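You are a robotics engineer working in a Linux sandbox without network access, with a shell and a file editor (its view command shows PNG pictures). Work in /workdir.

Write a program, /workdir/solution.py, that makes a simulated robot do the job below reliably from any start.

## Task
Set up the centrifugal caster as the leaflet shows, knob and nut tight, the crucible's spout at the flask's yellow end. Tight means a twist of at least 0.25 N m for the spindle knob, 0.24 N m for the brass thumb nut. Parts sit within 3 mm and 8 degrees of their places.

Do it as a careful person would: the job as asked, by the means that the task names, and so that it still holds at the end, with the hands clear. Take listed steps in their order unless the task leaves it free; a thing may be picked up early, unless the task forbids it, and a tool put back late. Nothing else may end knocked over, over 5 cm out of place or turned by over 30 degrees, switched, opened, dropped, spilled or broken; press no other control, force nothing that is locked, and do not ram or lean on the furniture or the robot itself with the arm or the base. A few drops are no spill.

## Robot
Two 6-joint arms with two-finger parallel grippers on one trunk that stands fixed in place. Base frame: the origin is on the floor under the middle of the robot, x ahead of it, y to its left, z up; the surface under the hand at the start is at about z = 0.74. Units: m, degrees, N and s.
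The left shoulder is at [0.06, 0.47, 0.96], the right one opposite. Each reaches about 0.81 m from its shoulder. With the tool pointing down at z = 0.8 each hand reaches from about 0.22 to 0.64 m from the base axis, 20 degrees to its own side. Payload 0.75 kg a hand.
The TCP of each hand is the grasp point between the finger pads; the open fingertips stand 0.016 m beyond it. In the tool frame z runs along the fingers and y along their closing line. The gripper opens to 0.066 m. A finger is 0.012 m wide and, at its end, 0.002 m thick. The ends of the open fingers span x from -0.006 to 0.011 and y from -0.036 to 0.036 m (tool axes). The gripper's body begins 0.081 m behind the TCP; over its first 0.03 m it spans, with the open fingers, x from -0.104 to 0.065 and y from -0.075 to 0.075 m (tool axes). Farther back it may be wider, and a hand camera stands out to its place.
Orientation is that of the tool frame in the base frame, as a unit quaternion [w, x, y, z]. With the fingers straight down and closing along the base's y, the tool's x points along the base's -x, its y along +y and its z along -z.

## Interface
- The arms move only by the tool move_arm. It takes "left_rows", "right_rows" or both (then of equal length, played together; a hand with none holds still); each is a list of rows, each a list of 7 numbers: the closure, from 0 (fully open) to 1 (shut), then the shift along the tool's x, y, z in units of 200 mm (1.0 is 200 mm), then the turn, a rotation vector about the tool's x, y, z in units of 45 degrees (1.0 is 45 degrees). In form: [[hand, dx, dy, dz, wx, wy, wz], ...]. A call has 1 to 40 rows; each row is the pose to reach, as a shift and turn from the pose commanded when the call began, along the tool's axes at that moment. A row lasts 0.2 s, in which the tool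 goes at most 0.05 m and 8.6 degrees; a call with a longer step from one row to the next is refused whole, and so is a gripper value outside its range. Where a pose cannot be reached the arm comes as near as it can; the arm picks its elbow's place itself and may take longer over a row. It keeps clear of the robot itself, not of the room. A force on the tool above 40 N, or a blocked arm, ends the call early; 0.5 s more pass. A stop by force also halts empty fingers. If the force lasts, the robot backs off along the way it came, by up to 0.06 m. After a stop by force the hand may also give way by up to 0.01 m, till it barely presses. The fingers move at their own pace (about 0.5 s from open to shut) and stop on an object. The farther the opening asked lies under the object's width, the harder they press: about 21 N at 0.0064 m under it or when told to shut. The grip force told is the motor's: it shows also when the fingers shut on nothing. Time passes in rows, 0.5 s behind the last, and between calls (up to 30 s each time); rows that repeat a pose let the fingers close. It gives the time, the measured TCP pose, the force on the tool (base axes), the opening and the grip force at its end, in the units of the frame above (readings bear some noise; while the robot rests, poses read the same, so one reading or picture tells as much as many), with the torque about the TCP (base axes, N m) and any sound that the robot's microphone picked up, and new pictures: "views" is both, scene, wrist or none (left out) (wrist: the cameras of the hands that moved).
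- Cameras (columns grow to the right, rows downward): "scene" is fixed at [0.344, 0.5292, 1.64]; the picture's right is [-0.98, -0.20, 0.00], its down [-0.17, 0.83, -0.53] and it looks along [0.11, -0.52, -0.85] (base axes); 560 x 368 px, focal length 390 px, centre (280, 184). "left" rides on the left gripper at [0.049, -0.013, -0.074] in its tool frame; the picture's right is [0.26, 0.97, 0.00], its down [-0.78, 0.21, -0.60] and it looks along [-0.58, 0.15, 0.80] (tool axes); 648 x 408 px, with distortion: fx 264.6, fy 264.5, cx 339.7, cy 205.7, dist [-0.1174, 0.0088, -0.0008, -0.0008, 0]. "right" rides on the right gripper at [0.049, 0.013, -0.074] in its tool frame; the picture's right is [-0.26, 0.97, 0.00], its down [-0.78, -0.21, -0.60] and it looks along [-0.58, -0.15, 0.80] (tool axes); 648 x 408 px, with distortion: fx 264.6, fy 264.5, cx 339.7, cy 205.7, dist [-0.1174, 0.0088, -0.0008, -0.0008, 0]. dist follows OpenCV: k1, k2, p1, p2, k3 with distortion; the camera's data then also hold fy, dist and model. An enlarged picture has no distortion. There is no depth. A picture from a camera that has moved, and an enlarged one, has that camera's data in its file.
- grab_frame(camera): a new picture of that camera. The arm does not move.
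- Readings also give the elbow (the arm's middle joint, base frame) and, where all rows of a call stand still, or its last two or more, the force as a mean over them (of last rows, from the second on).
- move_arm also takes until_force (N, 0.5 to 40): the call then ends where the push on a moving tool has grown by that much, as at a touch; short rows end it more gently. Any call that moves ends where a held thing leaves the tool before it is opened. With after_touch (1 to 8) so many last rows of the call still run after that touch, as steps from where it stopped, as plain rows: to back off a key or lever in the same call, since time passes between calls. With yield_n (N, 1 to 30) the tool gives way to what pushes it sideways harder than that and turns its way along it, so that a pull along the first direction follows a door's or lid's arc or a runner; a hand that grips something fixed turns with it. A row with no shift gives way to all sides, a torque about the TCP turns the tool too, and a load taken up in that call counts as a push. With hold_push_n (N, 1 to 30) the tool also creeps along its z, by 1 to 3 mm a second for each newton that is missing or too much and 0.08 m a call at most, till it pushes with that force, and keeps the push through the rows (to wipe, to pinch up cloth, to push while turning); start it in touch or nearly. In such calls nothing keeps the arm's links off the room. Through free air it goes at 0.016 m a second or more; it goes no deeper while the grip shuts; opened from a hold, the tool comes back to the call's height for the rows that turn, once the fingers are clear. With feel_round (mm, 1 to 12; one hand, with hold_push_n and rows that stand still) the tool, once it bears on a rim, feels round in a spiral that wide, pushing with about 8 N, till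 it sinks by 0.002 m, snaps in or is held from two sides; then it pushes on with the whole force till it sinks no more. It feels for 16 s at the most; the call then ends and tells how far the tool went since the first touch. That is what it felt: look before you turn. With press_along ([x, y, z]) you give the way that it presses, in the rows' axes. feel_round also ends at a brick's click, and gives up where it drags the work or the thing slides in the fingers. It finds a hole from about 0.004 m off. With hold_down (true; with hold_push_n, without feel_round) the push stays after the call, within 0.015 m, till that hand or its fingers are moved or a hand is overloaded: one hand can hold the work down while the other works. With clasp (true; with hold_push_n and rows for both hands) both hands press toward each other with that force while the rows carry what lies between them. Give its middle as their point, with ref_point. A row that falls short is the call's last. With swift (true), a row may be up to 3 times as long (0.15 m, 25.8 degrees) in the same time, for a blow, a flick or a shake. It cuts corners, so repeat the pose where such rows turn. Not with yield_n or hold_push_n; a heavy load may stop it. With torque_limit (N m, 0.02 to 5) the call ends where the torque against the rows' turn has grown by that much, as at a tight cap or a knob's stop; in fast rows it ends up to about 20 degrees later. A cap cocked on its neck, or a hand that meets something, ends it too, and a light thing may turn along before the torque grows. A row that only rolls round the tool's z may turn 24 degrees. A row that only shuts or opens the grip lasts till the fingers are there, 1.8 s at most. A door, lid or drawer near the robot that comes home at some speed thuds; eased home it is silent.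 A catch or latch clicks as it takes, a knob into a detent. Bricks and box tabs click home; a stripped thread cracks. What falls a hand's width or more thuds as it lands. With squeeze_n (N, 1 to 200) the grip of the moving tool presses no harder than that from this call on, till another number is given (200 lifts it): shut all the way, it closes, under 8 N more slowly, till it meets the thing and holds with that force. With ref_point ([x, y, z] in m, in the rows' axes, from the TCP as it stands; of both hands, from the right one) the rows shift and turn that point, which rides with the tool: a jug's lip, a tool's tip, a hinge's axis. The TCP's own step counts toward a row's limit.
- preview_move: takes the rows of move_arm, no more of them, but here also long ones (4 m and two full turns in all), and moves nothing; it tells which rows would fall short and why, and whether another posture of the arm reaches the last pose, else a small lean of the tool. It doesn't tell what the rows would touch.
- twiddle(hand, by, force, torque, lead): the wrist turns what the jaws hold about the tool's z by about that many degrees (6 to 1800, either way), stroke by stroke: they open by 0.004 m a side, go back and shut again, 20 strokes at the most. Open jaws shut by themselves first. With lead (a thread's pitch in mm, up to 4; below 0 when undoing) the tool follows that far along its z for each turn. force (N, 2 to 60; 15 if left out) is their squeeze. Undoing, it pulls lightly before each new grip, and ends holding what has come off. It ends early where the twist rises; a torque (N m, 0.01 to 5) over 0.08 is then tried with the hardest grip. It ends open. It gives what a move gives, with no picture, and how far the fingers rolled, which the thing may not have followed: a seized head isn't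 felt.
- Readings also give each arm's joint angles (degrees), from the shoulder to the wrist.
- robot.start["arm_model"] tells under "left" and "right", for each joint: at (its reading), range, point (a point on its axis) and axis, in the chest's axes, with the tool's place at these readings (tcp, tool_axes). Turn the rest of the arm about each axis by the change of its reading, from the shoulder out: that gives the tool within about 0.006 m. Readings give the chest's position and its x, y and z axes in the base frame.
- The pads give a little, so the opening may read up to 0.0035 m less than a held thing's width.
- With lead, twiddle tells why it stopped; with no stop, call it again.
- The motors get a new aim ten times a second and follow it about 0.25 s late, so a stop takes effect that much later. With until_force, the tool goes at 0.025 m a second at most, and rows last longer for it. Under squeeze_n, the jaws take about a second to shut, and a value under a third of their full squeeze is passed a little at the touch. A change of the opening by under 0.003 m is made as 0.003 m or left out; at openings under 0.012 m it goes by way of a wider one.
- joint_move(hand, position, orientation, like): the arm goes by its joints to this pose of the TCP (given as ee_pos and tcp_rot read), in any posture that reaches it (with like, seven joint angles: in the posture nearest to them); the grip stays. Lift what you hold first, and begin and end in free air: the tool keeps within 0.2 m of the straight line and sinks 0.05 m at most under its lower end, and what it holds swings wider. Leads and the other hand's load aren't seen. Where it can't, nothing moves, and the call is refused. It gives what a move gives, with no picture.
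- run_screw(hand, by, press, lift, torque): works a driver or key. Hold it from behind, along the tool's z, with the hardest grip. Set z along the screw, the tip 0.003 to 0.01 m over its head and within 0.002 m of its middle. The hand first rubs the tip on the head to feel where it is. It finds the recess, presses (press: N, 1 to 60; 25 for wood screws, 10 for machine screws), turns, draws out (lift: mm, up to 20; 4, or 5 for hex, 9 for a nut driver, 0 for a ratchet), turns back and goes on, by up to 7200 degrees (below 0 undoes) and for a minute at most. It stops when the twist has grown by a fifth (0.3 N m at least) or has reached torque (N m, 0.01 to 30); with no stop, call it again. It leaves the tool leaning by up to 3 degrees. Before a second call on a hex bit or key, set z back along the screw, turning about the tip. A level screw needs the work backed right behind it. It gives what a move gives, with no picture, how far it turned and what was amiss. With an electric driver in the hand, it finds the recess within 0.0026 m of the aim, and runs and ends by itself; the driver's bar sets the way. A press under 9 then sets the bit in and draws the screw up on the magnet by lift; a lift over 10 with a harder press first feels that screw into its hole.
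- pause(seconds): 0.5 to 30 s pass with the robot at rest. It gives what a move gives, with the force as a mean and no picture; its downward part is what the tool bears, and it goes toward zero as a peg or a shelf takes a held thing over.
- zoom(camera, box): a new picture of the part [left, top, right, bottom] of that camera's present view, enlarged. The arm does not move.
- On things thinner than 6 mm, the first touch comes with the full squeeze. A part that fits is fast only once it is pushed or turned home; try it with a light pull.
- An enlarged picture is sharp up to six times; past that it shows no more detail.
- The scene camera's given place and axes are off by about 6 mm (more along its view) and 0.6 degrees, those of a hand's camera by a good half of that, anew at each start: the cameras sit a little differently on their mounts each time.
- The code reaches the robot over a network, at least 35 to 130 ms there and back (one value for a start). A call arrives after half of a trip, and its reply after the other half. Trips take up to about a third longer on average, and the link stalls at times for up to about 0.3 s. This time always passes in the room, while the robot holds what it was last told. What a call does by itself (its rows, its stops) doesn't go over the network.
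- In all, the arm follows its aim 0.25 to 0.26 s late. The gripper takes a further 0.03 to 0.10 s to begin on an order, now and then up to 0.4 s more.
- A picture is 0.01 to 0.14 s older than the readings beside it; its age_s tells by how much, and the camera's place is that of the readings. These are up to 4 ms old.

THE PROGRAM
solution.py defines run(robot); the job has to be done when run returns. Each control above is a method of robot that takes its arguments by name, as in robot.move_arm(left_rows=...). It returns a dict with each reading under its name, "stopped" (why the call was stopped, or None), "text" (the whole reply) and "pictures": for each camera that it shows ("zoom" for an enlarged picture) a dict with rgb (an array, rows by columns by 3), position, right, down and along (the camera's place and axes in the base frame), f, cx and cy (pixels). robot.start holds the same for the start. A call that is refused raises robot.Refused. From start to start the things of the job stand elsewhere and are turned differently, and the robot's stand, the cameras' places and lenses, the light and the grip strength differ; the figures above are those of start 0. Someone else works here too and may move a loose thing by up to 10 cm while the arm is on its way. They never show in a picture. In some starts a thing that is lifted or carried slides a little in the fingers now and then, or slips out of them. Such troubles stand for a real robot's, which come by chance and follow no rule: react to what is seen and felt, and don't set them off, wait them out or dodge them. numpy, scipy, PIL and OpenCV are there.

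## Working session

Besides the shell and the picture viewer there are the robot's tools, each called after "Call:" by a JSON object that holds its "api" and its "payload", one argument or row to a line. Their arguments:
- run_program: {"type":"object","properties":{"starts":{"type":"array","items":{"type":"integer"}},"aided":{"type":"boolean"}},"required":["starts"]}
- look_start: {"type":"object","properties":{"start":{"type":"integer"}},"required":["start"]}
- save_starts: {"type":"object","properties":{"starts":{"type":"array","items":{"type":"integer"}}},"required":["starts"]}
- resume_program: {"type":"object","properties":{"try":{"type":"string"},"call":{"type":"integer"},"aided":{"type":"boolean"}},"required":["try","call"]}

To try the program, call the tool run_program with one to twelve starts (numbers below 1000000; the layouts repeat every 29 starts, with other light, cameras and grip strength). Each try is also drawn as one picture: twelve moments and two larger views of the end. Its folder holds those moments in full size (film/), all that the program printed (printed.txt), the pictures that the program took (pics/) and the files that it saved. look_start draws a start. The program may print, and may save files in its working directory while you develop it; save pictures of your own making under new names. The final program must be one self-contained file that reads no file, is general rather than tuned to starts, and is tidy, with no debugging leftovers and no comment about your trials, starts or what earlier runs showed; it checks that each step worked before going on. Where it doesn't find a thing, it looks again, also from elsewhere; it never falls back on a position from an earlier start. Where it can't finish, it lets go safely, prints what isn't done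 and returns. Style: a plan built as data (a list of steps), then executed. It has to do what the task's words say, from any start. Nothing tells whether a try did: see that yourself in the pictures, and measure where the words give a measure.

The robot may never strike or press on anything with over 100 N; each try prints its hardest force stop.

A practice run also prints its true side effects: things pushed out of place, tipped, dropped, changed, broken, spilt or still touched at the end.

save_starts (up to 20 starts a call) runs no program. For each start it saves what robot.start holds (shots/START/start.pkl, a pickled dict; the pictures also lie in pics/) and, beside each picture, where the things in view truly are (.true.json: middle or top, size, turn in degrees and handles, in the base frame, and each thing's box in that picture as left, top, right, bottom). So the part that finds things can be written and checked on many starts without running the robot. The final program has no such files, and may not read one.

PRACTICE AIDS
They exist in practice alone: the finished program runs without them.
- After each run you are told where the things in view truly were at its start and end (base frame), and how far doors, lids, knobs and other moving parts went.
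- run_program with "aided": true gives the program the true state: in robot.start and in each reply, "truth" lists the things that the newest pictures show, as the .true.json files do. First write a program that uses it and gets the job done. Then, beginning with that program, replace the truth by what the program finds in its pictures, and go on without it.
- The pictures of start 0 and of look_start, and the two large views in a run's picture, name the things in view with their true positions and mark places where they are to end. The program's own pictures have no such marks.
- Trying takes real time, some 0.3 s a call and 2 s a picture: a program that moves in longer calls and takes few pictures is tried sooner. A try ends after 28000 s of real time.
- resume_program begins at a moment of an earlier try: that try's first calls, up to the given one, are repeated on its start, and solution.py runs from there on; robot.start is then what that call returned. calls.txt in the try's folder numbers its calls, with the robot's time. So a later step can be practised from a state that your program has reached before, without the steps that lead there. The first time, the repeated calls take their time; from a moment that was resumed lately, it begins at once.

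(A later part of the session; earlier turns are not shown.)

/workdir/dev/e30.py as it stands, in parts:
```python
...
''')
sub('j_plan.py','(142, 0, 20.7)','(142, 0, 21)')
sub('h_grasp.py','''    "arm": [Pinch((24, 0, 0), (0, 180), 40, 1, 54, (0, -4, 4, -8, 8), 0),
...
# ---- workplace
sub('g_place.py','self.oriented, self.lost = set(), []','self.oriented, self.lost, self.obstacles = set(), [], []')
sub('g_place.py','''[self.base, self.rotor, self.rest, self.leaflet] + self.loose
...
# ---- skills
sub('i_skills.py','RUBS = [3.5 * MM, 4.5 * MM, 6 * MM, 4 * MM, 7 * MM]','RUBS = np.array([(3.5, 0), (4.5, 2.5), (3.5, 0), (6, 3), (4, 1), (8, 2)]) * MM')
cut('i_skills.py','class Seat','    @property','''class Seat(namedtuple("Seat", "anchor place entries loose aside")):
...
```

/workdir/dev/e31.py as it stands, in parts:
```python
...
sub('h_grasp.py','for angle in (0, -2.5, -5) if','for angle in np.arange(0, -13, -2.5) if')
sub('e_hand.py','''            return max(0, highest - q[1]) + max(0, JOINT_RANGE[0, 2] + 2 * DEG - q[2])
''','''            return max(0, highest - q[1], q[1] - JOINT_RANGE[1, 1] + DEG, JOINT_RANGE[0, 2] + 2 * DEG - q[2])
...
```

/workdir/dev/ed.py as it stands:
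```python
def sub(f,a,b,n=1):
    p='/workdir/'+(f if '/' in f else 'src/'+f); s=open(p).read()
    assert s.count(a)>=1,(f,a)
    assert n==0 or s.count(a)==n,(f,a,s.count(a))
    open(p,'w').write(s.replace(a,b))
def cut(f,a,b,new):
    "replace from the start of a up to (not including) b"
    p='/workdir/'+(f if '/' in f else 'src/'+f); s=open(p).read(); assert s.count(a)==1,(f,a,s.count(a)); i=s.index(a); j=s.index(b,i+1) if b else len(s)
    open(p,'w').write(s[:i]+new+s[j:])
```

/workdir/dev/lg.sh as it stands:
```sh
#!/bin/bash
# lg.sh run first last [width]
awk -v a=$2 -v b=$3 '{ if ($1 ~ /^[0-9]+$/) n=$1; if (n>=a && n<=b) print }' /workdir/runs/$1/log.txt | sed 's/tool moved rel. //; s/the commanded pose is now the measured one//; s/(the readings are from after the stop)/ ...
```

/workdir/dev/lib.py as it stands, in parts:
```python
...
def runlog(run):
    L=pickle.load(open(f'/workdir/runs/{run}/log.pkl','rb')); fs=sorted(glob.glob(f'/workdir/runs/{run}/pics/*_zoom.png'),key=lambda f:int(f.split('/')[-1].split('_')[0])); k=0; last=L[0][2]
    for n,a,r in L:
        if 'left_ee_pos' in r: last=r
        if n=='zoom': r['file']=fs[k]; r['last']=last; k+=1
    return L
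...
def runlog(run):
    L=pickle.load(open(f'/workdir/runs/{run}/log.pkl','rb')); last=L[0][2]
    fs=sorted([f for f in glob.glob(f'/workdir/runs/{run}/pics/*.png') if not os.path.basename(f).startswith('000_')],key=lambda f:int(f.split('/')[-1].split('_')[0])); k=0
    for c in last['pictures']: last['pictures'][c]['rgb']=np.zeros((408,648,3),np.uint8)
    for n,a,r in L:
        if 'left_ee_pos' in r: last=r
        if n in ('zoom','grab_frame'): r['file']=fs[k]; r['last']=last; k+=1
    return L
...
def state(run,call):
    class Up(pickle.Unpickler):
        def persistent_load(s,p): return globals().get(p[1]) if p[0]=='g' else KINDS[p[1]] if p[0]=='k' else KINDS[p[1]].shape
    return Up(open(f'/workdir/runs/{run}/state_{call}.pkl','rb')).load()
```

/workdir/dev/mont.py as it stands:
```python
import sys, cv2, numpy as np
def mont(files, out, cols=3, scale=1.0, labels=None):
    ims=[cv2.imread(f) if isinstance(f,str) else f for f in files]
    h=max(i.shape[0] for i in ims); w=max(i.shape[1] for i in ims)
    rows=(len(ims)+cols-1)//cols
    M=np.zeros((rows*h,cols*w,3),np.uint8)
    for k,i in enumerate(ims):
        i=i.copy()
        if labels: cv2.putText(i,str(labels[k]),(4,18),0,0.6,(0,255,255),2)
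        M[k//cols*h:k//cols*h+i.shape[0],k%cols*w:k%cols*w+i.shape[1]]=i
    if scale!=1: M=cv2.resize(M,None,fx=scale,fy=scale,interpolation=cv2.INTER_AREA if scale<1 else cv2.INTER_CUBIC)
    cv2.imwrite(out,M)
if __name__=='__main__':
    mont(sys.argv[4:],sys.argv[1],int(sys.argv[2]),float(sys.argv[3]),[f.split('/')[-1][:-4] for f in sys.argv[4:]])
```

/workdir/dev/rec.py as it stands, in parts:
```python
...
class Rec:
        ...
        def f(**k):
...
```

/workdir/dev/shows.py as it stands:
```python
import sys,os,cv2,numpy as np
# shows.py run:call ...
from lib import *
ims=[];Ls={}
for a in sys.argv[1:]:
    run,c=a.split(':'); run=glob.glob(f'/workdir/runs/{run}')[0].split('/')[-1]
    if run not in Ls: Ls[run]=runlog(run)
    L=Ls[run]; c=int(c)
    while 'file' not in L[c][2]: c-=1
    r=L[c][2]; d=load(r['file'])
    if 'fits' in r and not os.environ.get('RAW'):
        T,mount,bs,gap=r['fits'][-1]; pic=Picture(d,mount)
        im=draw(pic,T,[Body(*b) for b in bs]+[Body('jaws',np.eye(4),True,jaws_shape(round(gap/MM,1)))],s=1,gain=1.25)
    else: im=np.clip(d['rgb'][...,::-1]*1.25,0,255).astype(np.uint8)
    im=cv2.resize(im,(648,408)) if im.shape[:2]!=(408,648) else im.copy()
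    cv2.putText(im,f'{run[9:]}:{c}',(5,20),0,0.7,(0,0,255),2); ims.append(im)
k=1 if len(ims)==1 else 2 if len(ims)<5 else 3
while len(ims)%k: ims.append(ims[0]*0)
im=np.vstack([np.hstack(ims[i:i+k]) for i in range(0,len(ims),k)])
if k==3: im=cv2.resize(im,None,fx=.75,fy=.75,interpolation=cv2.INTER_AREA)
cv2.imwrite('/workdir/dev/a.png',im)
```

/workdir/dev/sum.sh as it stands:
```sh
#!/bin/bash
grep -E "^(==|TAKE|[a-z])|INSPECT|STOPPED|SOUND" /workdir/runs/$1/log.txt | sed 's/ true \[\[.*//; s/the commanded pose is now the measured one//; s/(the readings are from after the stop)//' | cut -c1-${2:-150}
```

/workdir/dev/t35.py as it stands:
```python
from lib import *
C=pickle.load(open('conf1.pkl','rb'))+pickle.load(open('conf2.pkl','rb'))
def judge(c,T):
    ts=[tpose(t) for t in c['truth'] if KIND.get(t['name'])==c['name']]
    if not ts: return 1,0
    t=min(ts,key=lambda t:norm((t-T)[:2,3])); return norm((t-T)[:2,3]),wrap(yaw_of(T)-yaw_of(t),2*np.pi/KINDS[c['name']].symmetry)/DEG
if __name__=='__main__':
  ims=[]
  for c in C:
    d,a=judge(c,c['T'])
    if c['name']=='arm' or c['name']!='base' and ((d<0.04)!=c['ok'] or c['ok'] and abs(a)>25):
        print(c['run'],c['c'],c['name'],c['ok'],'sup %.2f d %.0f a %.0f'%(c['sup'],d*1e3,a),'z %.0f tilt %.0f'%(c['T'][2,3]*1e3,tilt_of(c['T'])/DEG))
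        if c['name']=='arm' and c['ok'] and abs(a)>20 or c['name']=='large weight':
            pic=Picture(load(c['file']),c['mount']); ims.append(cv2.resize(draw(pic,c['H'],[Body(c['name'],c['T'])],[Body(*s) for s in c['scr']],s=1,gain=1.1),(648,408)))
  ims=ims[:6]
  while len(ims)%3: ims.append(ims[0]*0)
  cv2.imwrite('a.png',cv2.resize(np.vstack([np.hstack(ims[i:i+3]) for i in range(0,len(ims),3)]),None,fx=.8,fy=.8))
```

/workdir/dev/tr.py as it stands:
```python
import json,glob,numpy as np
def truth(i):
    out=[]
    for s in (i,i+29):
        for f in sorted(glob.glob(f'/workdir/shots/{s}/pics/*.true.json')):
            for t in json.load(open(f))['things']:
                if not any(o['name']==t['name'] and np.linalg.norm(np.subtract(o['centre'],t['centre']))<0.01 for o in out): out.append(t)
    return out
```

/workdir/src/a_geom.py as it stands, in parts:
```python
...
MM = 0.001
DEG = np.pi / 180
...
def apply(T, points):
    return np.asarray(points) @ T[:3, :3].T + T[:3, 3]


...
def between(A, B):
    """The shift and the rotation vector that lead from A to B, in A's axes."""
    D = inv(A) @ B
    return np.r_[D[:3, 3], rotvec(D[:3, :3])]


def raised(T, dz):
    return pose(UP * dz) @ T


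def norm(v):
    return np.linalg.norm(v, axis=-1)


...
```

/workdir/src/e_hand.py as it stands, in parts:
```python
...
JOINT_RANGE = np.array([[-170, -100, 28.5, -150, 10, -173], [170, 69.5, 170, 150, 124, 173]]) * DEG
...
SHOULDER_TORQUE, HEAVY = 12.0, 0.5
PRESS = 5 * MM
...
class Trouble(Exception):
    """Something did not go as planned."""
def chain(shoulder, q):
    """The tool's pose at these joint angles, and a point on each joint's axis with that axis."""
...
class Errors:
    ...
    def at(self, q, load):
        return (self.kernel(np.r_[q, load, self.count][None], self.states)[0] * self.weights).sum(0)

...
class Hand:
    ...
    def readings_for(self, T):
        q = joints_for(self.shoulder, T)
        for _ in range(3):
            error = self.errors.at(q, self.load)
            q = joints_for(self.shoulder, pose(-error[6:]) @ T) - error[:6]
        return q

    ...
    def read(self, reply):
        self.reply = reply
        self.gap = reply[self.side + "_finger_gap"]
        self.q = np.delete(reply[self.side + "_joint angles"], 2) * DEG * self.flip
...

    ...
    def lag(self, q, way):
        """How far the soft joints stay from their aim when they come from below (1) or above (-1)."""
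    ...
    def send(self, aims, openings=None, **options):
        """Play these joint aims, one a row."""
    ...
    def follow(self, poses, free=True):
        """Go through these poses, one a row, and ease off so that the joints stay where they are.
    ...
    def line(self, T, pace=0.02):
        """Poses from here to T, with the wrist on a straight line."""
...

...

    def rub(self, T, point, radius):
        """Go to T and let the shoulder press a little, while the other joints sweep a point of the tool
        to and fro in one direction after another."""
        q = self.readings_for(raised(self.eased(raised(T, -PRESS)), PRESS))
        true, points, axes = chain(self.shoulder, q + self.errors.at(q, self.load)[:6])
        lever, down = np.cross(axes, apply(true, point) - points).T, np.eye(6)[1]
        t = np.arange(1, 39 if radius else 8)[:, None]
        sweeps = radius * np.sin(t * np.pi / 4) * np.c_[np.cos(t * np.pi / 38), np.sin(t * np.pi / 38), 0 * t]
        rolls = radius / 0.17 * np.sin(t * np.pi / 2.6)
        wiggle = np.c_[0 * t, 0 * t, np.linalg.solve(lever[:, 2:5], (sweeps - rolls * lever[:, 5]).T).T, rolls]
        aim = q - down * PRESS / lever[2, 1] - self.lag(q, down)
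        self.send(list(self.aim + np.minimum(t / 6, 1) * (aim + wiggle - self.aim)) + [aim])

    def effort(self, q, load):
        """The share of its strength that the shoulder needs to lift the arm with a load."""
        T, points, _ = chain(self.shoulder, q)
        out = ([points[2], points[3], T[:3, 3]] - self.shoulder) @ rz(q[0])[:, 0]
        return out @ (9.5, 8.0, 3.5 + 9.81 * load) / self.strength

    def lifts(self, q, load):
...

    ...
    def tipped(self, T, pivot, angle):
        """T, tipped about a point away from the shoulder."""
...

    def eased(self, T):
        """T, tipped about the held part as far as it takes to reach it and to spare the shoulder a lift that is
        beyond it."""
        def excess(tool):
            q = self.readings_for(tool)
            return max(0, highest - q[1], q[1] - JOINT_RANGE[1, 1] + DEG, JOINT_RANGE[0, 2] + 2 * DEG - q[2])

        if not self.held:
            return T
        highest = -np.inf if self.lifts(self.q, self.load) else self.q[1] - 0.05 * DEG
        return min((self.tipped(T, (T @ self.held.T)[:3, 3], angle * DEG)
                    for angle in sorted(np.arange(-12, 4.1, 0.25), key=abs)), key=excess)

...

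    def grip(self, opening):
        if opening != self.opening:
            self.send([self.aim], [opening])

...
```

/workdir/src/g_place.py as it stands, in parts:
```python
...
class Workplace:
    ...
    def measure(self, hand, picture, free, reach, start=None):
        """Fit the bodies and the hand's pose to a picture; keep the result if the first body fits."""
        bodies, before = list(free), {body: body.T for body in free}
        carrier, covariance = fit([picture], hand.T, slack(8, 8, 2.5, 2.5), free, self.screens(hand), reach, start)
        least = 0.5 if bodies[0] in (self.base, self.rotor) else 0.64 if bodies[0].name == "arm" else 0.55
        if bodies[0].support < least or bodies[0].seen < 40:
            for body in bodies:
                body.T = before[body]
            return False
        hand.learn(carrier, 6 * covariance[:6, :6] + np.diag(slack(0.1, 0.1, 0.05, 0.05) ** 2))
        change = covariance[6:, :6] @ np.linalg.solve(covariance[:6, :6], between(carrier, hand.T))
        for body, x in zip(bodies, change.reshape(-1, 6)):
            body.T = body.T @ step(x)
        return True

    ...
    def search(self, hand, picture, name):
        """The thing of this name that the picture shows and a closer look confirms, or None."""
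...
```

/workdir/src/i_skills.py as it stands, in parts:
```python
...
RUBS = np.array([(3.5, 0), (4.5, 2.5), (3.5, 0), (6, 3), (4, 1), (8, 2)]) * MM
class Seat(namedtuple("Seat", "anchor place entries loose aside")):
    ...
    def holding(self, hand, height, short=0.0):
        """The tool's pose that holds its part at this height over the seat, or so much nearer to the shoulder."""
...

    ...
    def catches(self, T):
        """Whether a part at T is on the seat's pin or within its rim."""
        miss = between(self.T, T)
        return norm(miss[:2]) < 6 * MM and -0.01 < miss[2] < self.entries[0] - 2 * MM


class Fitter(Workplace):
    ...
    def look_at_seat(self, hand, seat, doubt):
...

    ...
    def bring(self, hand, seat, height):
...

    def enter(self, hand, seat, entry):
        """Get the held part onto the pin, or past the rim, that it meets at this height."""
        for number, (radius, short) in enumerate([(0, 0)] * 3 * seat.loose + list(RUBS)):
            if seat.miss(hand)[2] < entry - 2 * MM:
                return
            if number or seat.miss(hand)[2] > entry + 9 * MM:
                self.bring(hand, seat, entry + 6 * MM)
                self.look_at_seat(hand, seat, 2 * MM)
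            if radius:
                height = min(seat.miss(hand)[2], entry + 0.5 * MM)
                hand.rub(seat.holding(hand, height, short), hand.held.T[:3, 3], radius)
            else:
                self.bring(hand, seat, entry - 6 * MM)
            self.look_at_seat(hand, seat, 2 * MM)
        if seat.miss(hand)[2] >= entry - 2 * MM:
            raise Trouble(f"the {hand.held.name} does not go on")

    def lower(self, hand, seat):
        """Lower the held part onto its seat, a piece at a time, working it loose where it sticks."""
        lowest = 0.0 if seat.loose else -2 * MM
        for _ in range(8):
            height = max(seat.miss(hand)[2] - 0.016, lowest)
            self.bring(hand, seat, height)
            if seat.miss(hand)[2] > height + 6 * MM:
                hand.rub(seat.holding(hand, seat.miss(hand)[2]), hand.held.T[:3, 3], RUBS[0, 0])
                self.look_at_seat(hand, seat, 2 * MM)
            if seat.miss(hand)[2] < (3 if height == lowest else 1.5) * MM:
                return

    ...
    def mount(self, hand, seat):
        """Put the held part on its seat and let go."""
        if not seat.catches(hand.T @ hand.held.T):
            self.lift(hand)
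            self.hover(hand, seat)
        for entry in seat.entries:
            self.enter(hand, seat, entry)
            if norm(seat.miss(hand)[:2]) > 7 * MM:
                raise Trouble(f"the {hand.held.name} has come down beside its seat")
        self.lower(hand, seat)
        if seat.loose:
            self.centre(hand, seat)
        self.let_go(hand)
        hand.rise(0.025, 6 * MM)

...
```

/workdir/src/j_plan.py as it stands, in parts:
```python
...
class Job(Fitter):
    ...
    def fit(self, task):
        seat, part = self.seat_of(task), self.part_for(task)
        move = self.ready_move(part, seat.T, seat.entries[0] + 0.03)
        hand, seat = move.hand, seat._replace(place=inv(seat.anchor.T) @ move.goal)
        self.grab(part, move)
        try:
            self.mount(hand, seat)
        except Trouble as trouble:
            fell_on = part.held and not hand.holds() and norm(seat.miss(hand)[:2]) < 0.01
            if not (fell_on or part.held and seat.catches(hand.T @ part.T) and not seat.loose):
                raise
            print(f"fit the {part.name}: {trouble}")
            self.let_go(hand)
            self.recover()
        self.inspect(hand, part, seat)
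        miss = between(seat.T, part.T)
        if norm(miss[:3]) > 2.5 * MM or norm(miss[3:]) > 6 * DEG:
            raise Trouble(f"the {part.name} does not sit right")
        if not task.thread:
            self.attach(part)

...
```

View /workdir/runs/026_start68/film/11_1283s.png

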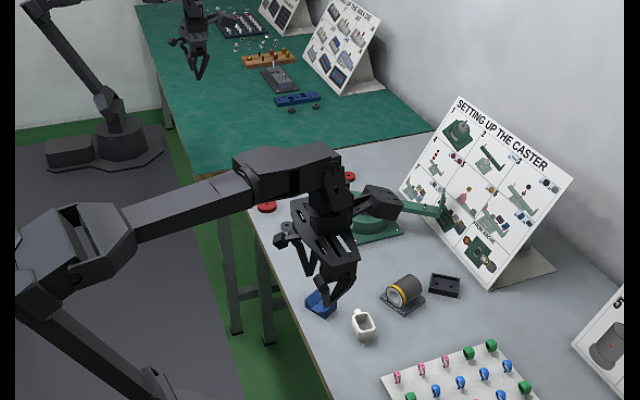

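```bash
cd /workdir/dev; python3 shows.py 026_start68:134 026_start68:139 026_start68:146 026_start68:147; ./lg.sh 026_start68 128 135 200 | sed 's/M\[[^]]*\] //; s/pic[0-9]* //'
```

```text
  128 l follow 2 to (455.1 57.2 761.5) miss (-0.3 -0.3 0.8)(-0.1 -0.1 -0.0) F(2.3 -0.8 -0.5) gap 54.1/0.0
  129 l grip 0 F(2.9 -0.6 -0.1) gap 40.5/21.8
  130 l follow 3 to (454.8 56.9 784.3) miss (-0.5 -0.0 -3.2)(0.0 0.3 -0.0) F(-0.5 0.7 -5.9) gap 39.8/21.1
  131 l held arm sup 0.94/448 change (2.2 0.9 0.9)(-2.1 -0.1 1.9) at (461.3 75.5 757.6) tilt 2.6 true [[0.463, 0.067, 0.791] y-104.0 t3 z[0.756, 0.825]]
  132 l follow 2 to (453.3 56.1 802.0) miss (-0.0 0.5 -4.4)(0.1 0.3 0.3) F(0.7 -1.1 -6.3) gap 39.8/21.0
  133 l follow 8 to (533.4 59.0 894.4) miss (2.3 -1.6 -2.5)(0.1 0.1 0.3) F(8.2 -3.8 -5.9) gap 39.8/21.6
  134 l held arm sup 0.90/448 change (0.1 0.0 -0.1)(-0.0 0.0 0.0) at (537.0 77.6 868.2) tilt 0.1 true [[0.543, 0.071, 0.901] y-90.0 t0 z[0.867, 0.935]]
  134 l base ok=False sup 0.00/0 (0.0 -0.0 0.0)(-0.0 0.0 0.0)
  135 l follow 6 to (572.3 36.2 881.4) miss (1.4 -0.4 4.9)(-0.3 -0.4 -0.3) F(7.0 -3.5 -3.6) gap 39.8/21.7
```

View /workdir/dev/a.png

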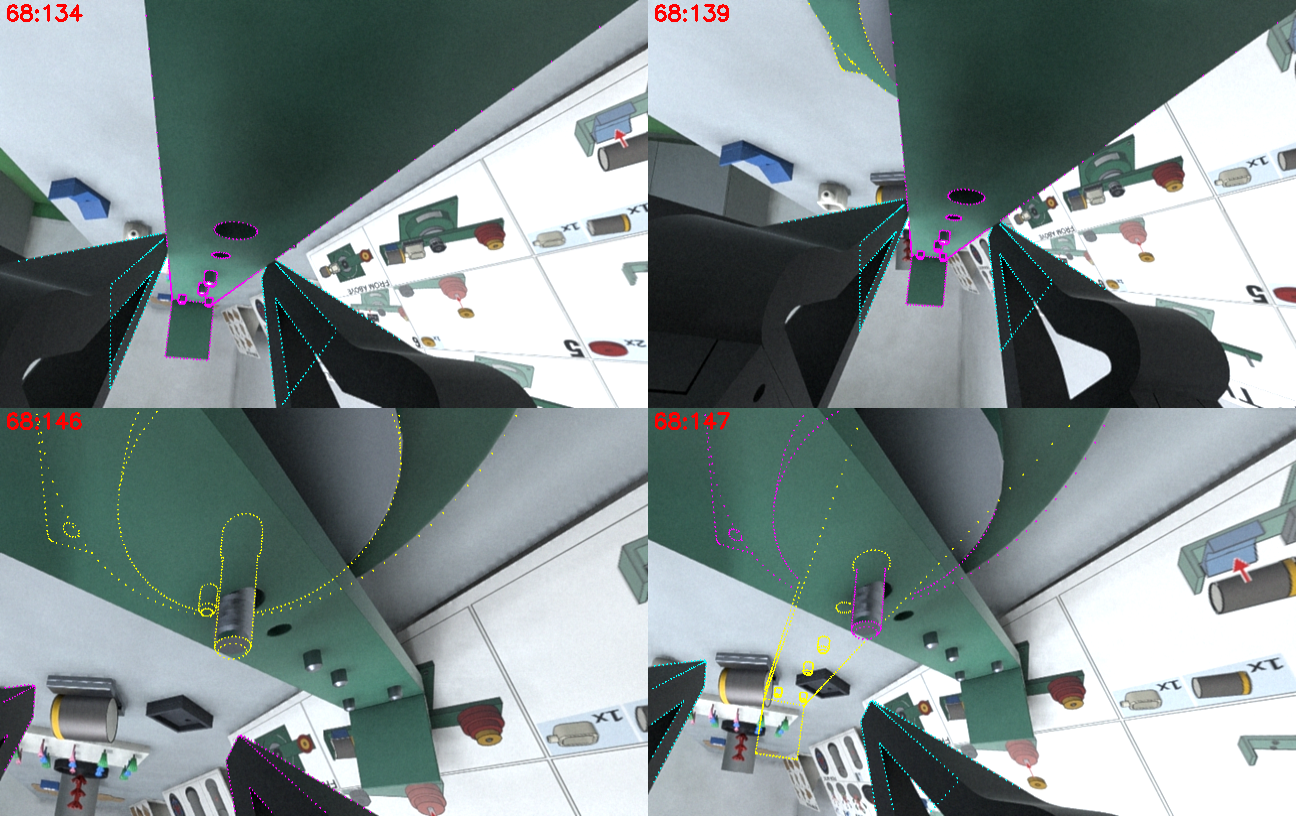

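```bash
cd /workdir/dev; cat > t40.py <<'E'
from lib import *
for run,st,c,side in (('026_start48',123,106,'right'),('026_start68',141,139,'left'),('026_start58',84,58,'left'),('026_start57',None,115,'left'),('026_start45',None,109,'right'),('026_start42',None,117,'left')):
    L=runlog(run); st=st or min(int(f.split('_')[-1][:-4]) for f in glob.glob(f'/workdir/runs/{run}/state_*') if int(f.split('_')[-1][:-4])>c)
    P=state(run,st); h=P.hands[side=='right']
    T,_,bs,_=L[c][2]['fits'][0]; A=bs[0][1]; piv=(T@A)[:3,3]
    q=h.readings_for(T); print(run,(q/DEG).round(1),'effort',round(h.effort(q,.55),2),'extra',(h.extra_sag/DEG).round(2),(h.extra_rub/DEG).round(2)[1])
    print('   dq for -5mm',((h.readings_for(raised(T,-.005))-q)/DEG).round(2),' for tip -2deg',((h.readings_for(h.tipped(T,piv,-2*DEG))-q)/DEG).round(2))
    h.read(L[c-1][2]); a=h.q; h.read(L[c+1][2]); print('   rub moved',((h.q-a)/DEG).round(2))
E
python3 t40.py
```

```text
026_start48 [ 30.4  65.5  29.2  41.4  58.  -75.8] effort 1.15 extra [-0.1   0.17 -0.18  0.03  0.04  0.02] 0.08
   dq for -5mm [ 0.    0.27  0.42  0.28 -0.51 -0.53]  for tip -2deg [-0.   -2.65  6.16  2.42 -3.99 -4.37]
   rub moved [ 0.38  2.29 -1.39 -0.31 -0.18 -0.3 ]
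026_start68 [-30.1  64.4  30.5 -40.5  58.5  79.8] effort 1.14 extra [ 0.04  0.   -0.39  0.1   0.1  -0.16] -0.31
   dq for -5mm [ 0.    0.27  0.42 -0.29 -0.51  0.55]  for tip -2deg [-0.01 -2.55  5.66 -2.27 -3.7   4.18]
   rub moved [-0.36  1.67 -0.13 -0.12 -0.64  0.38]
026_start58 [-33.2  56.4  43.8 -35.2  59.2  68.9] effort 1.09 extra [ 0.1   0.07 -0.29  0.25  0.12 -0.22] -0.19
   dq for -5mm [-0.    0.32  0.35 -0.23 -0.52  0.46]  for tip -2deg [ 0.01 -1.84  4.05 -1.54 -3.27  3.01]
   rub moved [-0.44  1.21 -0.05  0.1  -0.86  0.78]
026_start57 [-35.   44.9  58.   -7.6  72.5  55.1] effort 0.98 extra [ 0.09  0.01 -0.19  0.01  0.12 -0.06] -0.15
   dq for -5mm [-0.    0.29  0.43 -0.03 -0.73  0.08]  for tip -2deg [ 0.02 -1.84  3.47 -0.18 -3.64  0.45]
   rub moved [-0.2   0.76  1.29  0.26 -1.88  0.18]
026_start45 [ 37.2  36.   75.2  11.9  62.7 -54.8] effort 0.91 extra [ 0.02  0.05 -0.2   0.01  0.11 -0.07] -0.05
   dq for -5mm [-0.    0.38  0.33  0.07 -0.69 -0.15]  for tip -2deg [-0.   -1.3   2.66  0.36 -3.26 -0.71]
   rub moved [-0.02  1.51 -0.01  0.29 -0.72 -0.6 ]
026_start42 [-37.1  50.6  49.4 -25.   65.7  59. ] effort 1.05 extra [-0.03  0.03 -0.28 -0.09  0.1   0.03] -0.18
   dq for -5mm [-0.    0.28  0.43 -0.12 -0.66  0.28]  for tip -2deg [-0.01 -1.94  3.99 -0.74 -3.79  1.62]
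   rub moved [ 0.09  1.69 -0.27 -0.3  -0.76  0.9 ]
```

```bash
cd /workdir/dev; cat > rubs.py <<'E'
import sys,glob,re,collections
S=collections.defaultdict(list); D=collections.defaultdict(list)
for pat in sys.argv[1:]:
  for f in sorted(glob.glob(f'/workdir/runs/{pat}/log.txt')):
    n=0;name=None
    for l in open(f):
        if l.startswith('TAKE'): name=re.match(r'TAKE (.*?) [lr] cost',l)[1]
        m=re.search(r' rub \S+ \((.*?)\)->\((.*?)\)',l)
        if m:
            n+=1
            if n==1: D[name].append(float(m[2].split()[2]))
        if l.startswith('== DONE fit'): S[name].append(n); n=0
for k in S: print(k,S[k],' '.join('%.0f'%x for x in D[k]))
E
python3 rubs.py '025*' '026*'
```

```text
arm [2, 2, 2, 2, 2, 1, 2, 2, 2, 2, 2, 2] -10 -10 -7 -7 -8 -10 -11 -8 -17 -8 -7 -8 -8 -9
collar [1, 1, 1, 1, 1, 1, 1, 1, 1, 1, 1, 1] -8 -8 -8 -7 -10 -7 -5 -8 -9 -9 -7 -7
knob [1, 1, 1, 2, 1, 1, 1, 1, 1, 1, 1, 1] -6 -5 -6 0 -6 -7 -7 -6 -7 -7 -6 -7
large weight [1, 1, 1, 1, 1, 1, 1, 1, 1, 1, 1, 1, 1, 1, 1, 1, 4, 1, 1, 1, 4, 1] -7 -8 -8 -7 -6 -8 -6 -7 -9 -7 -7 -7 -9 -8 -8 -8 -1 -6 -6 -9 -1 -7
small weight [1, 1, 1, 1, 1, 1, 1, 1, 1, 1, 1] -7 -8 -6 -8 -8 -8 -10 -7 -9 -8 -7
nut [1, 1, 1, 1, 1, 1, 2, 1, 1, 2, 1] -9 -6 -6 -5 -9 -8 -1 -9 -7 -1 -8
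cradle [1, 1, 1, 1, 1, 2, 1, 4, 1, 1] -8 -6 -7 -7 -7 -1 -6 -7 1 -6 -8
carriage [1, 1, 1, 2, 1, 1, 1, 1, 1, 1] -8 -7 -7 -0 -8 -8 -7 -8 -7 -8
crucible [2, 0, 1] 0 1 1 -3 -8
flask [2, 0, 0] -3
```

```bash
cd /workdir; cp -r src bak/src_04; cat dev/ed.py; cd dev; python3 - <<'E'
from ed import *
cut('e_hand.py','    def rub(self, T, point, radius):','    def effort(self, q, load):','''    def rub(self, T, point, radius):
        """Go to T and press a little, sweeping a point of the tool to and fro in one direction after another.
        The shoulder does the pressing, except under a heavy load, which would take it too far."""
        down = np.eye(6)[1] * (self.load < HEAVY)
        q = self.readings_for(raised(self.eased(raised(T, -PRESS), not down[1]), PRESS * down[1]))
        true, points, axes = chain(self.shoulder, q + self.errors.at(q, self.load)[:6])
        lever = np.cross(axes, apply(true, point) - points).T
        t = np.arange(1, 39)[:, None]
        sweeps = radius * np.sin(t * np.pi / 4) * np.c_[np.cos(t * np.pi / 38), np.sin(t * np.pi / 38), 0 * t]
        rolls = radius / 0.17 * np.sin(t * np.pi / 2.6)
        wiggle = np.c_[0 * t, 0 * t, np.linalg.solve(lever[:, 2:5], (sweeps - rolls * lever[:, 5]).T).T, rolls]
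        aim = q - down * PRESS / lever[2, 1] - self.lag(q, down)
        self.send(list(np.clip(self.aim + np.minimum(t / 6, 1) * (aim + wiggle - self.aim), *JOINT_RANGE)) + [aim])

''')
cut('e_hand.py','    def eased(self, T):','    def grip(self, opening):','''    def eased(self, T, shoulder_rests=False):
        """T, tipped about the held part or the fingertips as far as it takes to reach it and to spare the
        shoulder a lift that is beyond it."""
        pivot, angles = (T @ self.held.T if self.held else T)[:3, 3], np.arange(-15, 5) * DEG
        _, lift, bend, *_ = np.transpose([self.readings_for(self.tipped(T, pivot, angle)) for angle in angles])
        resting, farthest = np.interp([self.q[1], JOINT_RANGE[1, 1] - DEG], np.maximum.accumulate(lift), angles)
        straightest = np.interp(-JOINT_RANGE[0, 2] - 2.5 * DEG, -bend, angles)
        wanted = resting if shoulder_rests or resting > 0 and not self.lifts(self.q, self.load) else 0.0
        return self.tipped(T, pivot, min(wanted, farthest, straightest))

    def rise(self, height, pace=0.02):
        self.follow(self.line(self.eased(raised(self.T, height)), pace), free=False)

''')
cut('i_skills.py','    def enter(self, hand, seat, entry):','    def lower(self, hand, seat):','''    def enter(self, hand, seat):
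        """Get the held part onto each pin, and past each rim, that it meets on its way down."""
        ways, tries = [(0, 0)] * 3 * seat.loose + list(RUBS), Counter()
        while True:
            miss = seat.miss(hand)
            ahead = seat.entries[seat.entries < miss[2] + 7 * MM * norm(miss[3:5]) + 2.5 * MM]
            if len(ahead) < len(seat.entries) and norm(miss[:2]) > 7 * MM:
                raise Trouble(f"the {hand.held.name} has come down beside its seat")
            if not len(ahead):
                return
            entry = ahead[0]
            if tries[entry] == len(ways):
                raise Trouble(f"the {hand.held.name} does not go on")
            if tries[entry] and miss[2] > entry - 1.8 * MM or miss[2] > entry + 9 * MM:
                self.bring(hand, seat, entry + 6 * MM)
                self.look_at_seat(hand, seat, 2 * MM)
            radius, short = ways[tries[entry]]
            if radius:
                height = min(seat.miss(hand)[2], entry + 0.5 * MM)
                hand.rub(seat.holding(hand, height, short * (hand.load < HEAVY)), hand.held.T[:3, 3], radius)
            else:
                self.bring(hand, seat, entry - 6 * MM)
            self.look_at_seat(hand, seat, 2 * MM)
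            tries[entry] += 1

''')
sub('i_skills.py','''        for entry in seat.entries:
            self.enter(hand, seat, entry)
            if norm(seat.miss(hand)[:2]) > 7 * MM:
                raise Trouble(f"the {hand.held.name} has come down beside its seat")
''','''        self.enter(hand, seat)
''')
sub('i_skills.py','''        return norm(miss[:2]) < 6 * MM and -0.01 < miss[2] < self.entries[0] - 2 * MM
''','''        return norm(miss[:2]) < 6 * MM and -0.01 < miss[2] < self.entries[0] - 3 * MM

    def bears(self, T):
        """Whether a part at T sits on the seat; one that is down on its pins is centred by them."""
        miss = between(self.T, T)
        return norm(miss[:2]) < (2.5 if self.loose else 5) * MM and abs(miss[2]) < 3 * MM and norm(miss[3:]) < 6 * DEG
''')
sub('j_plan.py','''        miss = between(seat.T, part.T)
        if norm(miss[:3]) > 2.5 * MM or norm(miss[3:]) > 6 * DEG:
''','''        if not seat.bears(part.T):
''')
sub('g_place.py','''        least = 0.5 if bodies[0] in (self.base, self.rotor) else 0.64 if bodies[0].name == "arm" else 0.55
''','''        least = 0.5 if bodies[0] in (self.base, self.rotor) else 0.55
''')
E
./lg.sh 026_start55 1 2000 | grep -n -E "TAKE cradle" ; ./sum.sh 026_start55 | tail -22 | head -12;  ./sum.sh 026_start57 | grep -A14 "TAKE cradle" | head -40
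```

```text
def sub(f,a,b,n=1):
    p='/workdir/'+(f if '/' in f else 'src/'+f); s=open(p).read()
    assert s.count(a)>=1,(f,a)
    assert n==0 or s.count(a)==n,(f,a,s.count(a))
    open(p,'w').write(s.replace(a,b))
def cut(f,a,b,new):
    "replace from the start of a up to (not including) b"
    p='/workdir/'+(f if '/' in f else 'src/'+f); s=open(p).read(); assert s.count(a)==1,(f,a,s.count(a)); i=s.index(a); j=s.index(b,i+1) if b else len(s)
    open(p,'w').write(s[:i]+new+s[j:])
612:TAKE cradle r cost 2.7 w56 lean 44 cant 0 slant 0 at (440.3 125.7 740.0) to (561.5 -79.1 814.4)
== DONE fit small weight: call 371 t=637.4
TAKE nut l cost 0.4 w30 lean 12 cant 0 slant 0 at (348.9 242.1 740.0) to (558.9 182.6 857.2)
  INSPECT nut miss (-0.0 0.2 0.9)(0.2 -0.3 -0.2) sup 0.95
== DONE fit nut: call 396 t=675.5
== DONE tighten nut: call 579 t=999.9
TAKE cradle r cost 2.7 w56 lean 44 cant 0 slant 0 at (440.3 125.7 740.0) to (561.5 -79.1 814.4)
fit the cradle: the cradle does not show on its seat
== RECOVER: call 607 t=1044.8
fit the cradle: no cradle is to be seen
== RECOVER: call 718 t=1270.7
fit the cradle: no cradle is to be seen
== RECOVER: call 769 t=1375.5
TAKE cradle r cost 3.4 w56 lean 36 cant 0 slant 0 at (612.7 -121.6 740.0) to (511.7 20.4 814.7)
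fit the cradle: the cradle does not show in the fingers
== RECOVER: call 615 t=1118.1
TAKE cradle l cost 2.0 w56 lean 32 cant 0 slant 0 at (358.9 124.9 740.0) to (511.6 19.0 813.1)
  INSPECT cradle miss (-1.0 -0.6 0.1)(-0.0 0.6 -0.1) sup 0.88
== DONE fit cradle: call 650 t=1179.6
TAKE carriage l cost 0.4 w50 lean 16 cant 0 slant 0 at (399.6 24.9 740.0) to (509.9 94.0 814.0)
  INSPECT carriage miss (-0.3 -0.3 0.1)(0.3 0.3 0.1) sup 0.82
== DONE fit carriage: call 675 t=1216.5
TAKE crucible l cost 2.1 w56 lean 24 cant 0 slant 0 at (319.5 -93.0 740.0) to (510.2 94.8 822.6)
fit the crucible: the fingers missed the crucible
== RECOVER: call 685 t=1230.6
TAKE crucible l cost 1.8 w56 lean 24 cant -0 slant 0 at (316.5 -88.4 739.8) to (510.2 94.8 822.6)
fit the crucible: the crucible is not where it was
== RECOVER: call 691 t=1238.1
TAKE crucible l cost 1.9 w56 lean 24 cant 0 slant 0 at (319.2 -86.5 740.0) to (510.2 94.8 822.6)
fit the crucible: the crucible is not where it was
== RECOVER: call 725 t=1317.3
```

```bash
cd /workdir/dev; ./lg.sh 026_start55 590 608 200 | sed 's/M\[[^]]*\] //; s/pic[0-9]* //';  ./lg.sh 026_start57 603 616 200 | sed 's/M\[[^]]*\] //; s/pic[0-9]* //'; python3 shows.py 026_start55:598 026_start55:601 026_start55:605 026_start57:611 026_start57:613 026_start57:615
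```

```text
  590 r follow 3 to (440.2 123.3 786.4) miss (-0.8 -0.4 -3.6)(-0.2 0.3 0.1) F(0.3 0.0 -2.9) gap 55.5/23.8
  591 r held cradle sup 0.89/337 change (-1.6 -0.0 -0.7)(-0.2 -0.3 0.0) at (442.3 124.7 759.9) tilt 0.1 true [[0.436, 0.121, 0.772] y-146.0 t0 z[0.76, 0.785]]
  592 r follow 8 to (440.0 123.1 922.8) miss (-1.9 0.6 -0.1)(-0.1 0.1 0.1) F(-2.6 -4.7 -2.3) gap 55.5/23.8
  593 r follow 18 to (558.7 -83.1 874.3) miss (-1.0 -0.3 -1.6)(-0.1 0.1 0.1) F(3.6 1.8 -0.8) gap 55.5/23.6
  594 r held cradle sup 0.82/250 change (0.2 -0.0 -0.0)(-0.0 -0.1 0.0) at (558.5 -80.4 849.6) tilt 0.2 true [[0.55, -0.084, 0.862] y-90.0 t0 z[0.849, 0.874]]
  594 r arm ok=True sup 0.77/211 (-0.5 3.6 1.0)(0.2 0.4 0.1)
  595 r follow 2 to (560.7 -81.7 861.4) miss (-1.9 0.5 -3.3)(-0.3 0.4 0.0) F(-6.3 -2.9 -2.3) gap 55.5/24.0
  596 r held cradle sup 0.98/48 change (-0.2 -0.1 -0.0)(0.3 0.2 -0.3) at (559.3 -78.3 835.2) tilt 0.7 true [[0.553, -0.086, 0.846] y-91.0 t0 z[0.834, 0.859]]
  596 r arm ok=True sup 0.81/180 (0.2 0.3 -0.3)(0.1 -0.0 -0.0)
  597 r follow 2 to (560.5 -81.7 851.5) miss (-0.3 0.2 -0.7)(-0.1 0.2 -0.4) F(-7.7 -3.9 -0.8) gap 55.5/24.2
  598 r held cradle sup 1.00/23 change (0.2 0.0 -0.1)(-0.2 0.3 0.2) at (560.8 -78.6 827.8) tilt 0.5 true [[0.554, -0.086, 0.839] y-91.0 t0 z[0.826, 0.851]]
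  598 r arm ok=True sup 0.89/74 (-0.1 -0.3 0.2)(0.0 -0.0 0.0)
  599 r rub 3.5 (0.1 0.1 5.8)->(0.1 -0.7 -6.8) tilt 0.3 F(4.4 0.2 5.1) gap 55.5/24.5
  600 r held cradle sup 0.95/21 change (-0.1 -0.0 -0.3)(-0.1 0.3 -0.2) at (561.3 -79.3 815.7) tilt 0.3 true [[0.555, -0.087, 0.826] y-91.0 t1 z[0.814, 0.839]]
  600 r arm ok=False sup 1.00/30 (0.0 0.0 -0.0)(-0.0 0.0 -0.0)
  601 r follow 2 to (560.4 -81.6 835.2) miss (0.1 -0.7 2.8)(-0.1 -0.1 0.3) F(4.0 0.8 1.3) gap 55.5/24.5
  602 r grip 66 F(4.8 1.6 -0.3) gap 66.0/0.0
  603 r follow 5 to (561.3 -82.3 862.9) miss (0.8 1.6 4.0)(0.3 -0.2 0.3) F(-9.3 -4.4 -1.3) gap 66.0/0.1
  604 r arm ok=True sup 0.81/231 (0.1 -0.1 0.0)(-0.1 -0.0 -0.0)
  605 r cradle ok=False sup 1.00/17 (-0.0 0.0 -0.0)(0.0 -0.0 0.0)
  606 r cradle ok=False sup 1.00/17 (0.0 0.0 -0.0)(0.0 -0.0 0.0)
  607 r cradle ok=False sup 1.00/17 (0.0 0.0 0.0)(0.0 0.0 0.0)
fit the cradle: the cradle does not show on its seat
== RECOVER: call 607 t=1044.8
  608 l grip 60 F(-1.6 -0.1 -0.5) gap 60.0/0.1
  603 r held cradle sup 0.86/219 change (0.2 0.0 -0.1)(-0.2 0.1 -0.1) at (512.3 20.5 841.7) tilt 0.3 true [[0.508, 0.022, 0.853] y-90.0 t1 z[0.84, 0.866]]
  603 r arm ok=True sup 0.76/255 (1.2 4.9 1.0)(-0.9 0.1 0.3)
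  604 r follow 4 to (511.0 17.4 850.6) miss (0.5 -0.3 -3.4)(-0.2 -0.2 -0.1) F(9.3 6.4 -0.5) gap 55.4/33.1
  605 r held cradle sup 0.69/51 change (-1.5 0.5 -0.5)(-1.5 -3.6 -1.0) at (511.2 19.1 825.3) tilt 3.5 true [[0.507, 0.017, 0.836] y-90.0 t0 z[0.823, 0.848]]
  605 r arm ok=True sup 0.82/212 (2.3 -2.1 -0.1)(0.1 0.2 0.5)
  606 r rub 3.5 (2.2 -2.4 3.8)->(1.0 3.5 1.1) tilt 1.1 F(7.3 4.5 12.0) gap 55.4/33.4
  607 r held cradle sup 1.00/24 change (0.4 -0.2 -0.3)(0.5 1.0 0.2) at (511.5 21.7 822.3) tilt 0.3 true [[0.506, 0.022, 0.833] y-92.0 t3 z[0.82, 0.846]]
  607 r arm ok=True sup 0.83/229 (-0.8 0.6 0.0)(0.0 0.0 -0.3)
  608 r follow 2 to (511.5 17.5 848.3) miss (0.3 -0.1 0.6)(0.2 -0.0 0.1) F(-6.5 -4.8 -1.7) gap 55.4/32.9
  609 r held cradle sup 0.90/52 change (0.8 -0.4 1.0)(1.3 2.7 0.9) at (512.1 18.0 826.2) tilt 2.6 true [[0.506, 0.018, 0.838] y-91.0 t3 z[0.824, 0.851]]
  609 r arm ok=True sup 0.79/257 (0.4 -0.1 0.2)(-0.2 0.0 0.1)
  610 r rub 4.5 (2.8 0.4 5.2)->(0.5 2.9 0.4) tilt 0.7 F(-4.6 -3.7 5.6) gap 55.4/33.0
  611 r held cradle sup 0.98/50 change (-0.1 0.1 0.1)(0.2 1.1 -0.6) at (510.1 19.5 821.2) tilt 0.9 true [[0.503, 0.02, 0.833] y-90.0 t1 z[0.821, 0.846]]
  611 r arm ok=True sup 0.78/189 (0.1 -0.6 0.9)(-0.1 0.0 0.1)
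  612 r follow 2 to (511.7 16.0 848.9) miss (-0.2 0.4 0.9)(0.2 -0.1 -0.0) F(7.1 6.2 -0.4) gap 55.4/33.2
  613 r held cradle sup 0.97/36 change (0.2 0.0 0.1)(-0.1 0.8 -0.0) at (511.1 18.6 826.5) tilt 0.5 true [[0.505, 0.019, 0.838] y-90.0 t1 z[0.825, 0.851]]
  613 r arm ok=True sup 0.80/220 (0.0 -0.1 0.1)(-0.1 0.0 0.1)
  614 r rub 3.5 (-0.5 -0.6 5.8)->(2.3 3.5 1.2) tilt 1.4 F(-0.2 1.9 8.2) gap 55.4/32.8
  615 r held cradle sup 0.00/0 change (0.0 0.0 0.0)(0.0 0.0 0.0) at (514.0 21.9 821.4) tilt 1.3 true [[0.507, 0.023, 0.833] y-91.0 t1 z[0.821, 0.846]]
fit the cradle: the cradle does not show in the fingers
== RECOVER: call 615 t=1118.1
  616 l grip 60 F(-0.1 0.2 -1.6) gap 59.8/0.1
```

View /workdir/dev/a.png

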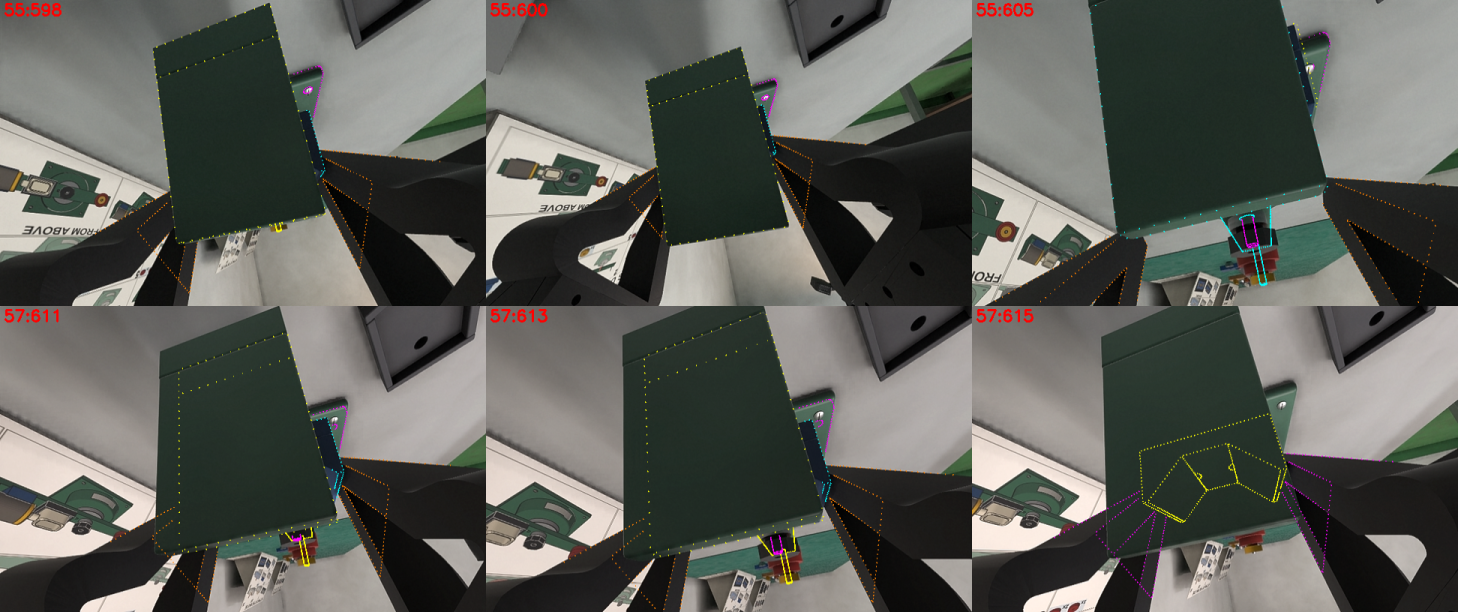

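```bash
cd /workdir/dev; cat replay.py t36.py; python3 - <<'E'
from lib import *
for run in ('026_start50','026_start59'):
    L=runlog(run)
    print([(c,tuple(np.round(r['last'][a['camera']+'_ee_pos'][:2],2).tolist())) for c,(n,a,r) in enumerate(L[:130]) if n=='grab_frame' and a['camera']=='left'])
E
```

```text
from lib import *
class Stop(Exception): pass
class Replay:
    "gives the logged replies back as long as the calls are of the same kind"
    Refused=type('Refused',(Exception,),{})
    def __init__(s,run,n=0):
        s.L=runlog(run); s.n=n; s.start=s.L[0][2]
        for c in s.start['pictures']: s.start['pictures'][c]['rgb']=cv2.imread(f'/workdir/runs/{run}/pics/000_{c}.png')[...,::-1].copy()
    def __getattr__(s,name):
        def f(**k):
            s.n+=1; n,a,r=s.L[s.n]
            if n!=name: raise Stop(f'{s.n}: {name} for {n}')
            if 'file' in r:
                for p in r['pictures'].values(): p['rgb']=cv2.imread(r['file'])[...,::-1].copy()
            return r
        return f
from t35 import *
C=[c for c in C if c['run'].startswith('026') or c['run']=='025_start19']
MARKS=Shape().joined(KINDS['arm'].shape,np.eye(4)); e=MARKS.edges; MARKS.edges=e[~((abs(e[:,3])>0.99)&(abs(e[:,1])>0.019))]
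print(len(e),len(MARKS.edges))
for c in C:
    if c['name'] not in sys.argv[1:] or judge(c,c['T'])[0]>0.1: continue
    pic=Picture(load(c['file']),c['mount']); scr=[Body(*s) for s in c['scr']]; H=c['H']; b=Body(c['name'],c['T'])
    mid=pose(np.array([b.kind.patch[0],0,0])*MM*(b.name=='arm')); res=[]; t0=time.time()
    for ang in (0,np.pi):
        T=c['T']@mid@pose(R=rz(ang))@inv(mid); sc=0
        if b.name=='arm':
            m=Body('arm',T,shape=MARKS); sc=snap(pic,H,m,[T@pose((x*MM,0,0)) for x in range(-80,81,4)],scr,2*MM); T=m.T
        b.T=T
        for reach in (14,7): fit([pic],H,slack(),{b:slack(8,8,3,4)},scr,reach)
        det=0
        if b.name=='arm':
            m.T=b.T; fit([pic],H,slack(),{m:slack()},scr,4); det=m.support
        d,a=judge(c,b.T); res.append((abs(a),'[d%2.0f a%3.0f snap %.2f sup %.2f/%d det %.2f ev %3.0f]'%(d*1e3,abs(a),sc,b.support,b.seen,det,b.seen*(b.support-.35))))
    print(c['run'][4:],c['c'],c['name'],*[r[1] for r in sorted(res)],'%.1fs'%(time.time()-t0))
[(5, (0.36, 0.1)), (7, (0.22, 0.12)), (9, (0.47, 0.15)), (35, (0.52, 0.3)), (37, (0.36, 0.32)), (39, (0.22, 0.33)), (55, (0.29, 0.02)), (57, (0.42, 0.23)), (59, (0.29, 0.22)), (61, (0.56, 0.42)), (63, (0.42, 0.45)), (87, (0.36, 0.1)), (89, (0.22, 0.12)), (91, (0.47, 0.15)), (107, (0.52, 0.3)), (109, (0.36, 0.32)), (111, (0.22, 0.33)), (123, (0.29, 0.02)), (125, (0.42, 0.23)), (127, (0.29, 0.22)), (129, (0.56, 0.42))]
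[(5, (0.36, 0.1)), (7, (0.22, 0.12)), (9, (0.47, 0.15)), (41, (0.52, 0.3)), (43, (0.36, 0.32)), (45, (0.22, 0.33)), (57, (0.29, 0.02)), (59, (0.42, 0.23)), (61, (0.29, 0.22)), (63, (0.56, 0.42)), (65, (0.42, 0.45)), (88, (0.36, 0.1)), (90, (0.22, 0.12)), (92, (0.47, 0.15)), (112, (0.5, 0.31)), (115, (0.34, 0.32)), (117, (0.2, 0.33))]
```

```bash
cd /workdir/dev; RAW=1 python3 shows.py 026_start50:9 026_start50:35 026_start50:57 026_start59:9 026_start59:41 026_start59:59; python3 - <<'E'
from tr import *
import collections
X=collections.defaultdict(list)
for i in range(29):
    t=truth(i)
    if i==0: print(type(t), list(t)[:3] if isinstance(t,dict) else t[:1])
    for k,T in (t.items() if isinstance(t,dict) else t): X[k].append(T[:2,3])
for k,v in X.items(): v=np.array(v); print(k,v.min(0).round(2),v.max(0).round(2))
E
```

```text
<class 'list'> [{'name': 'caster arm', 'centre': [0.359, 0.116, 0.773], 'size': [0.332, 0.04, 0.066], 'yaw': -87.0, 'tilt': 0, 'foot_top_z': [0.74, 0.806], 'box': [98, -4, 420, 103]}]Traceback (most recent call last):
  File "<stdin>", line 7, in <module>
ValueError: too many values to unpack (expected 2)
```

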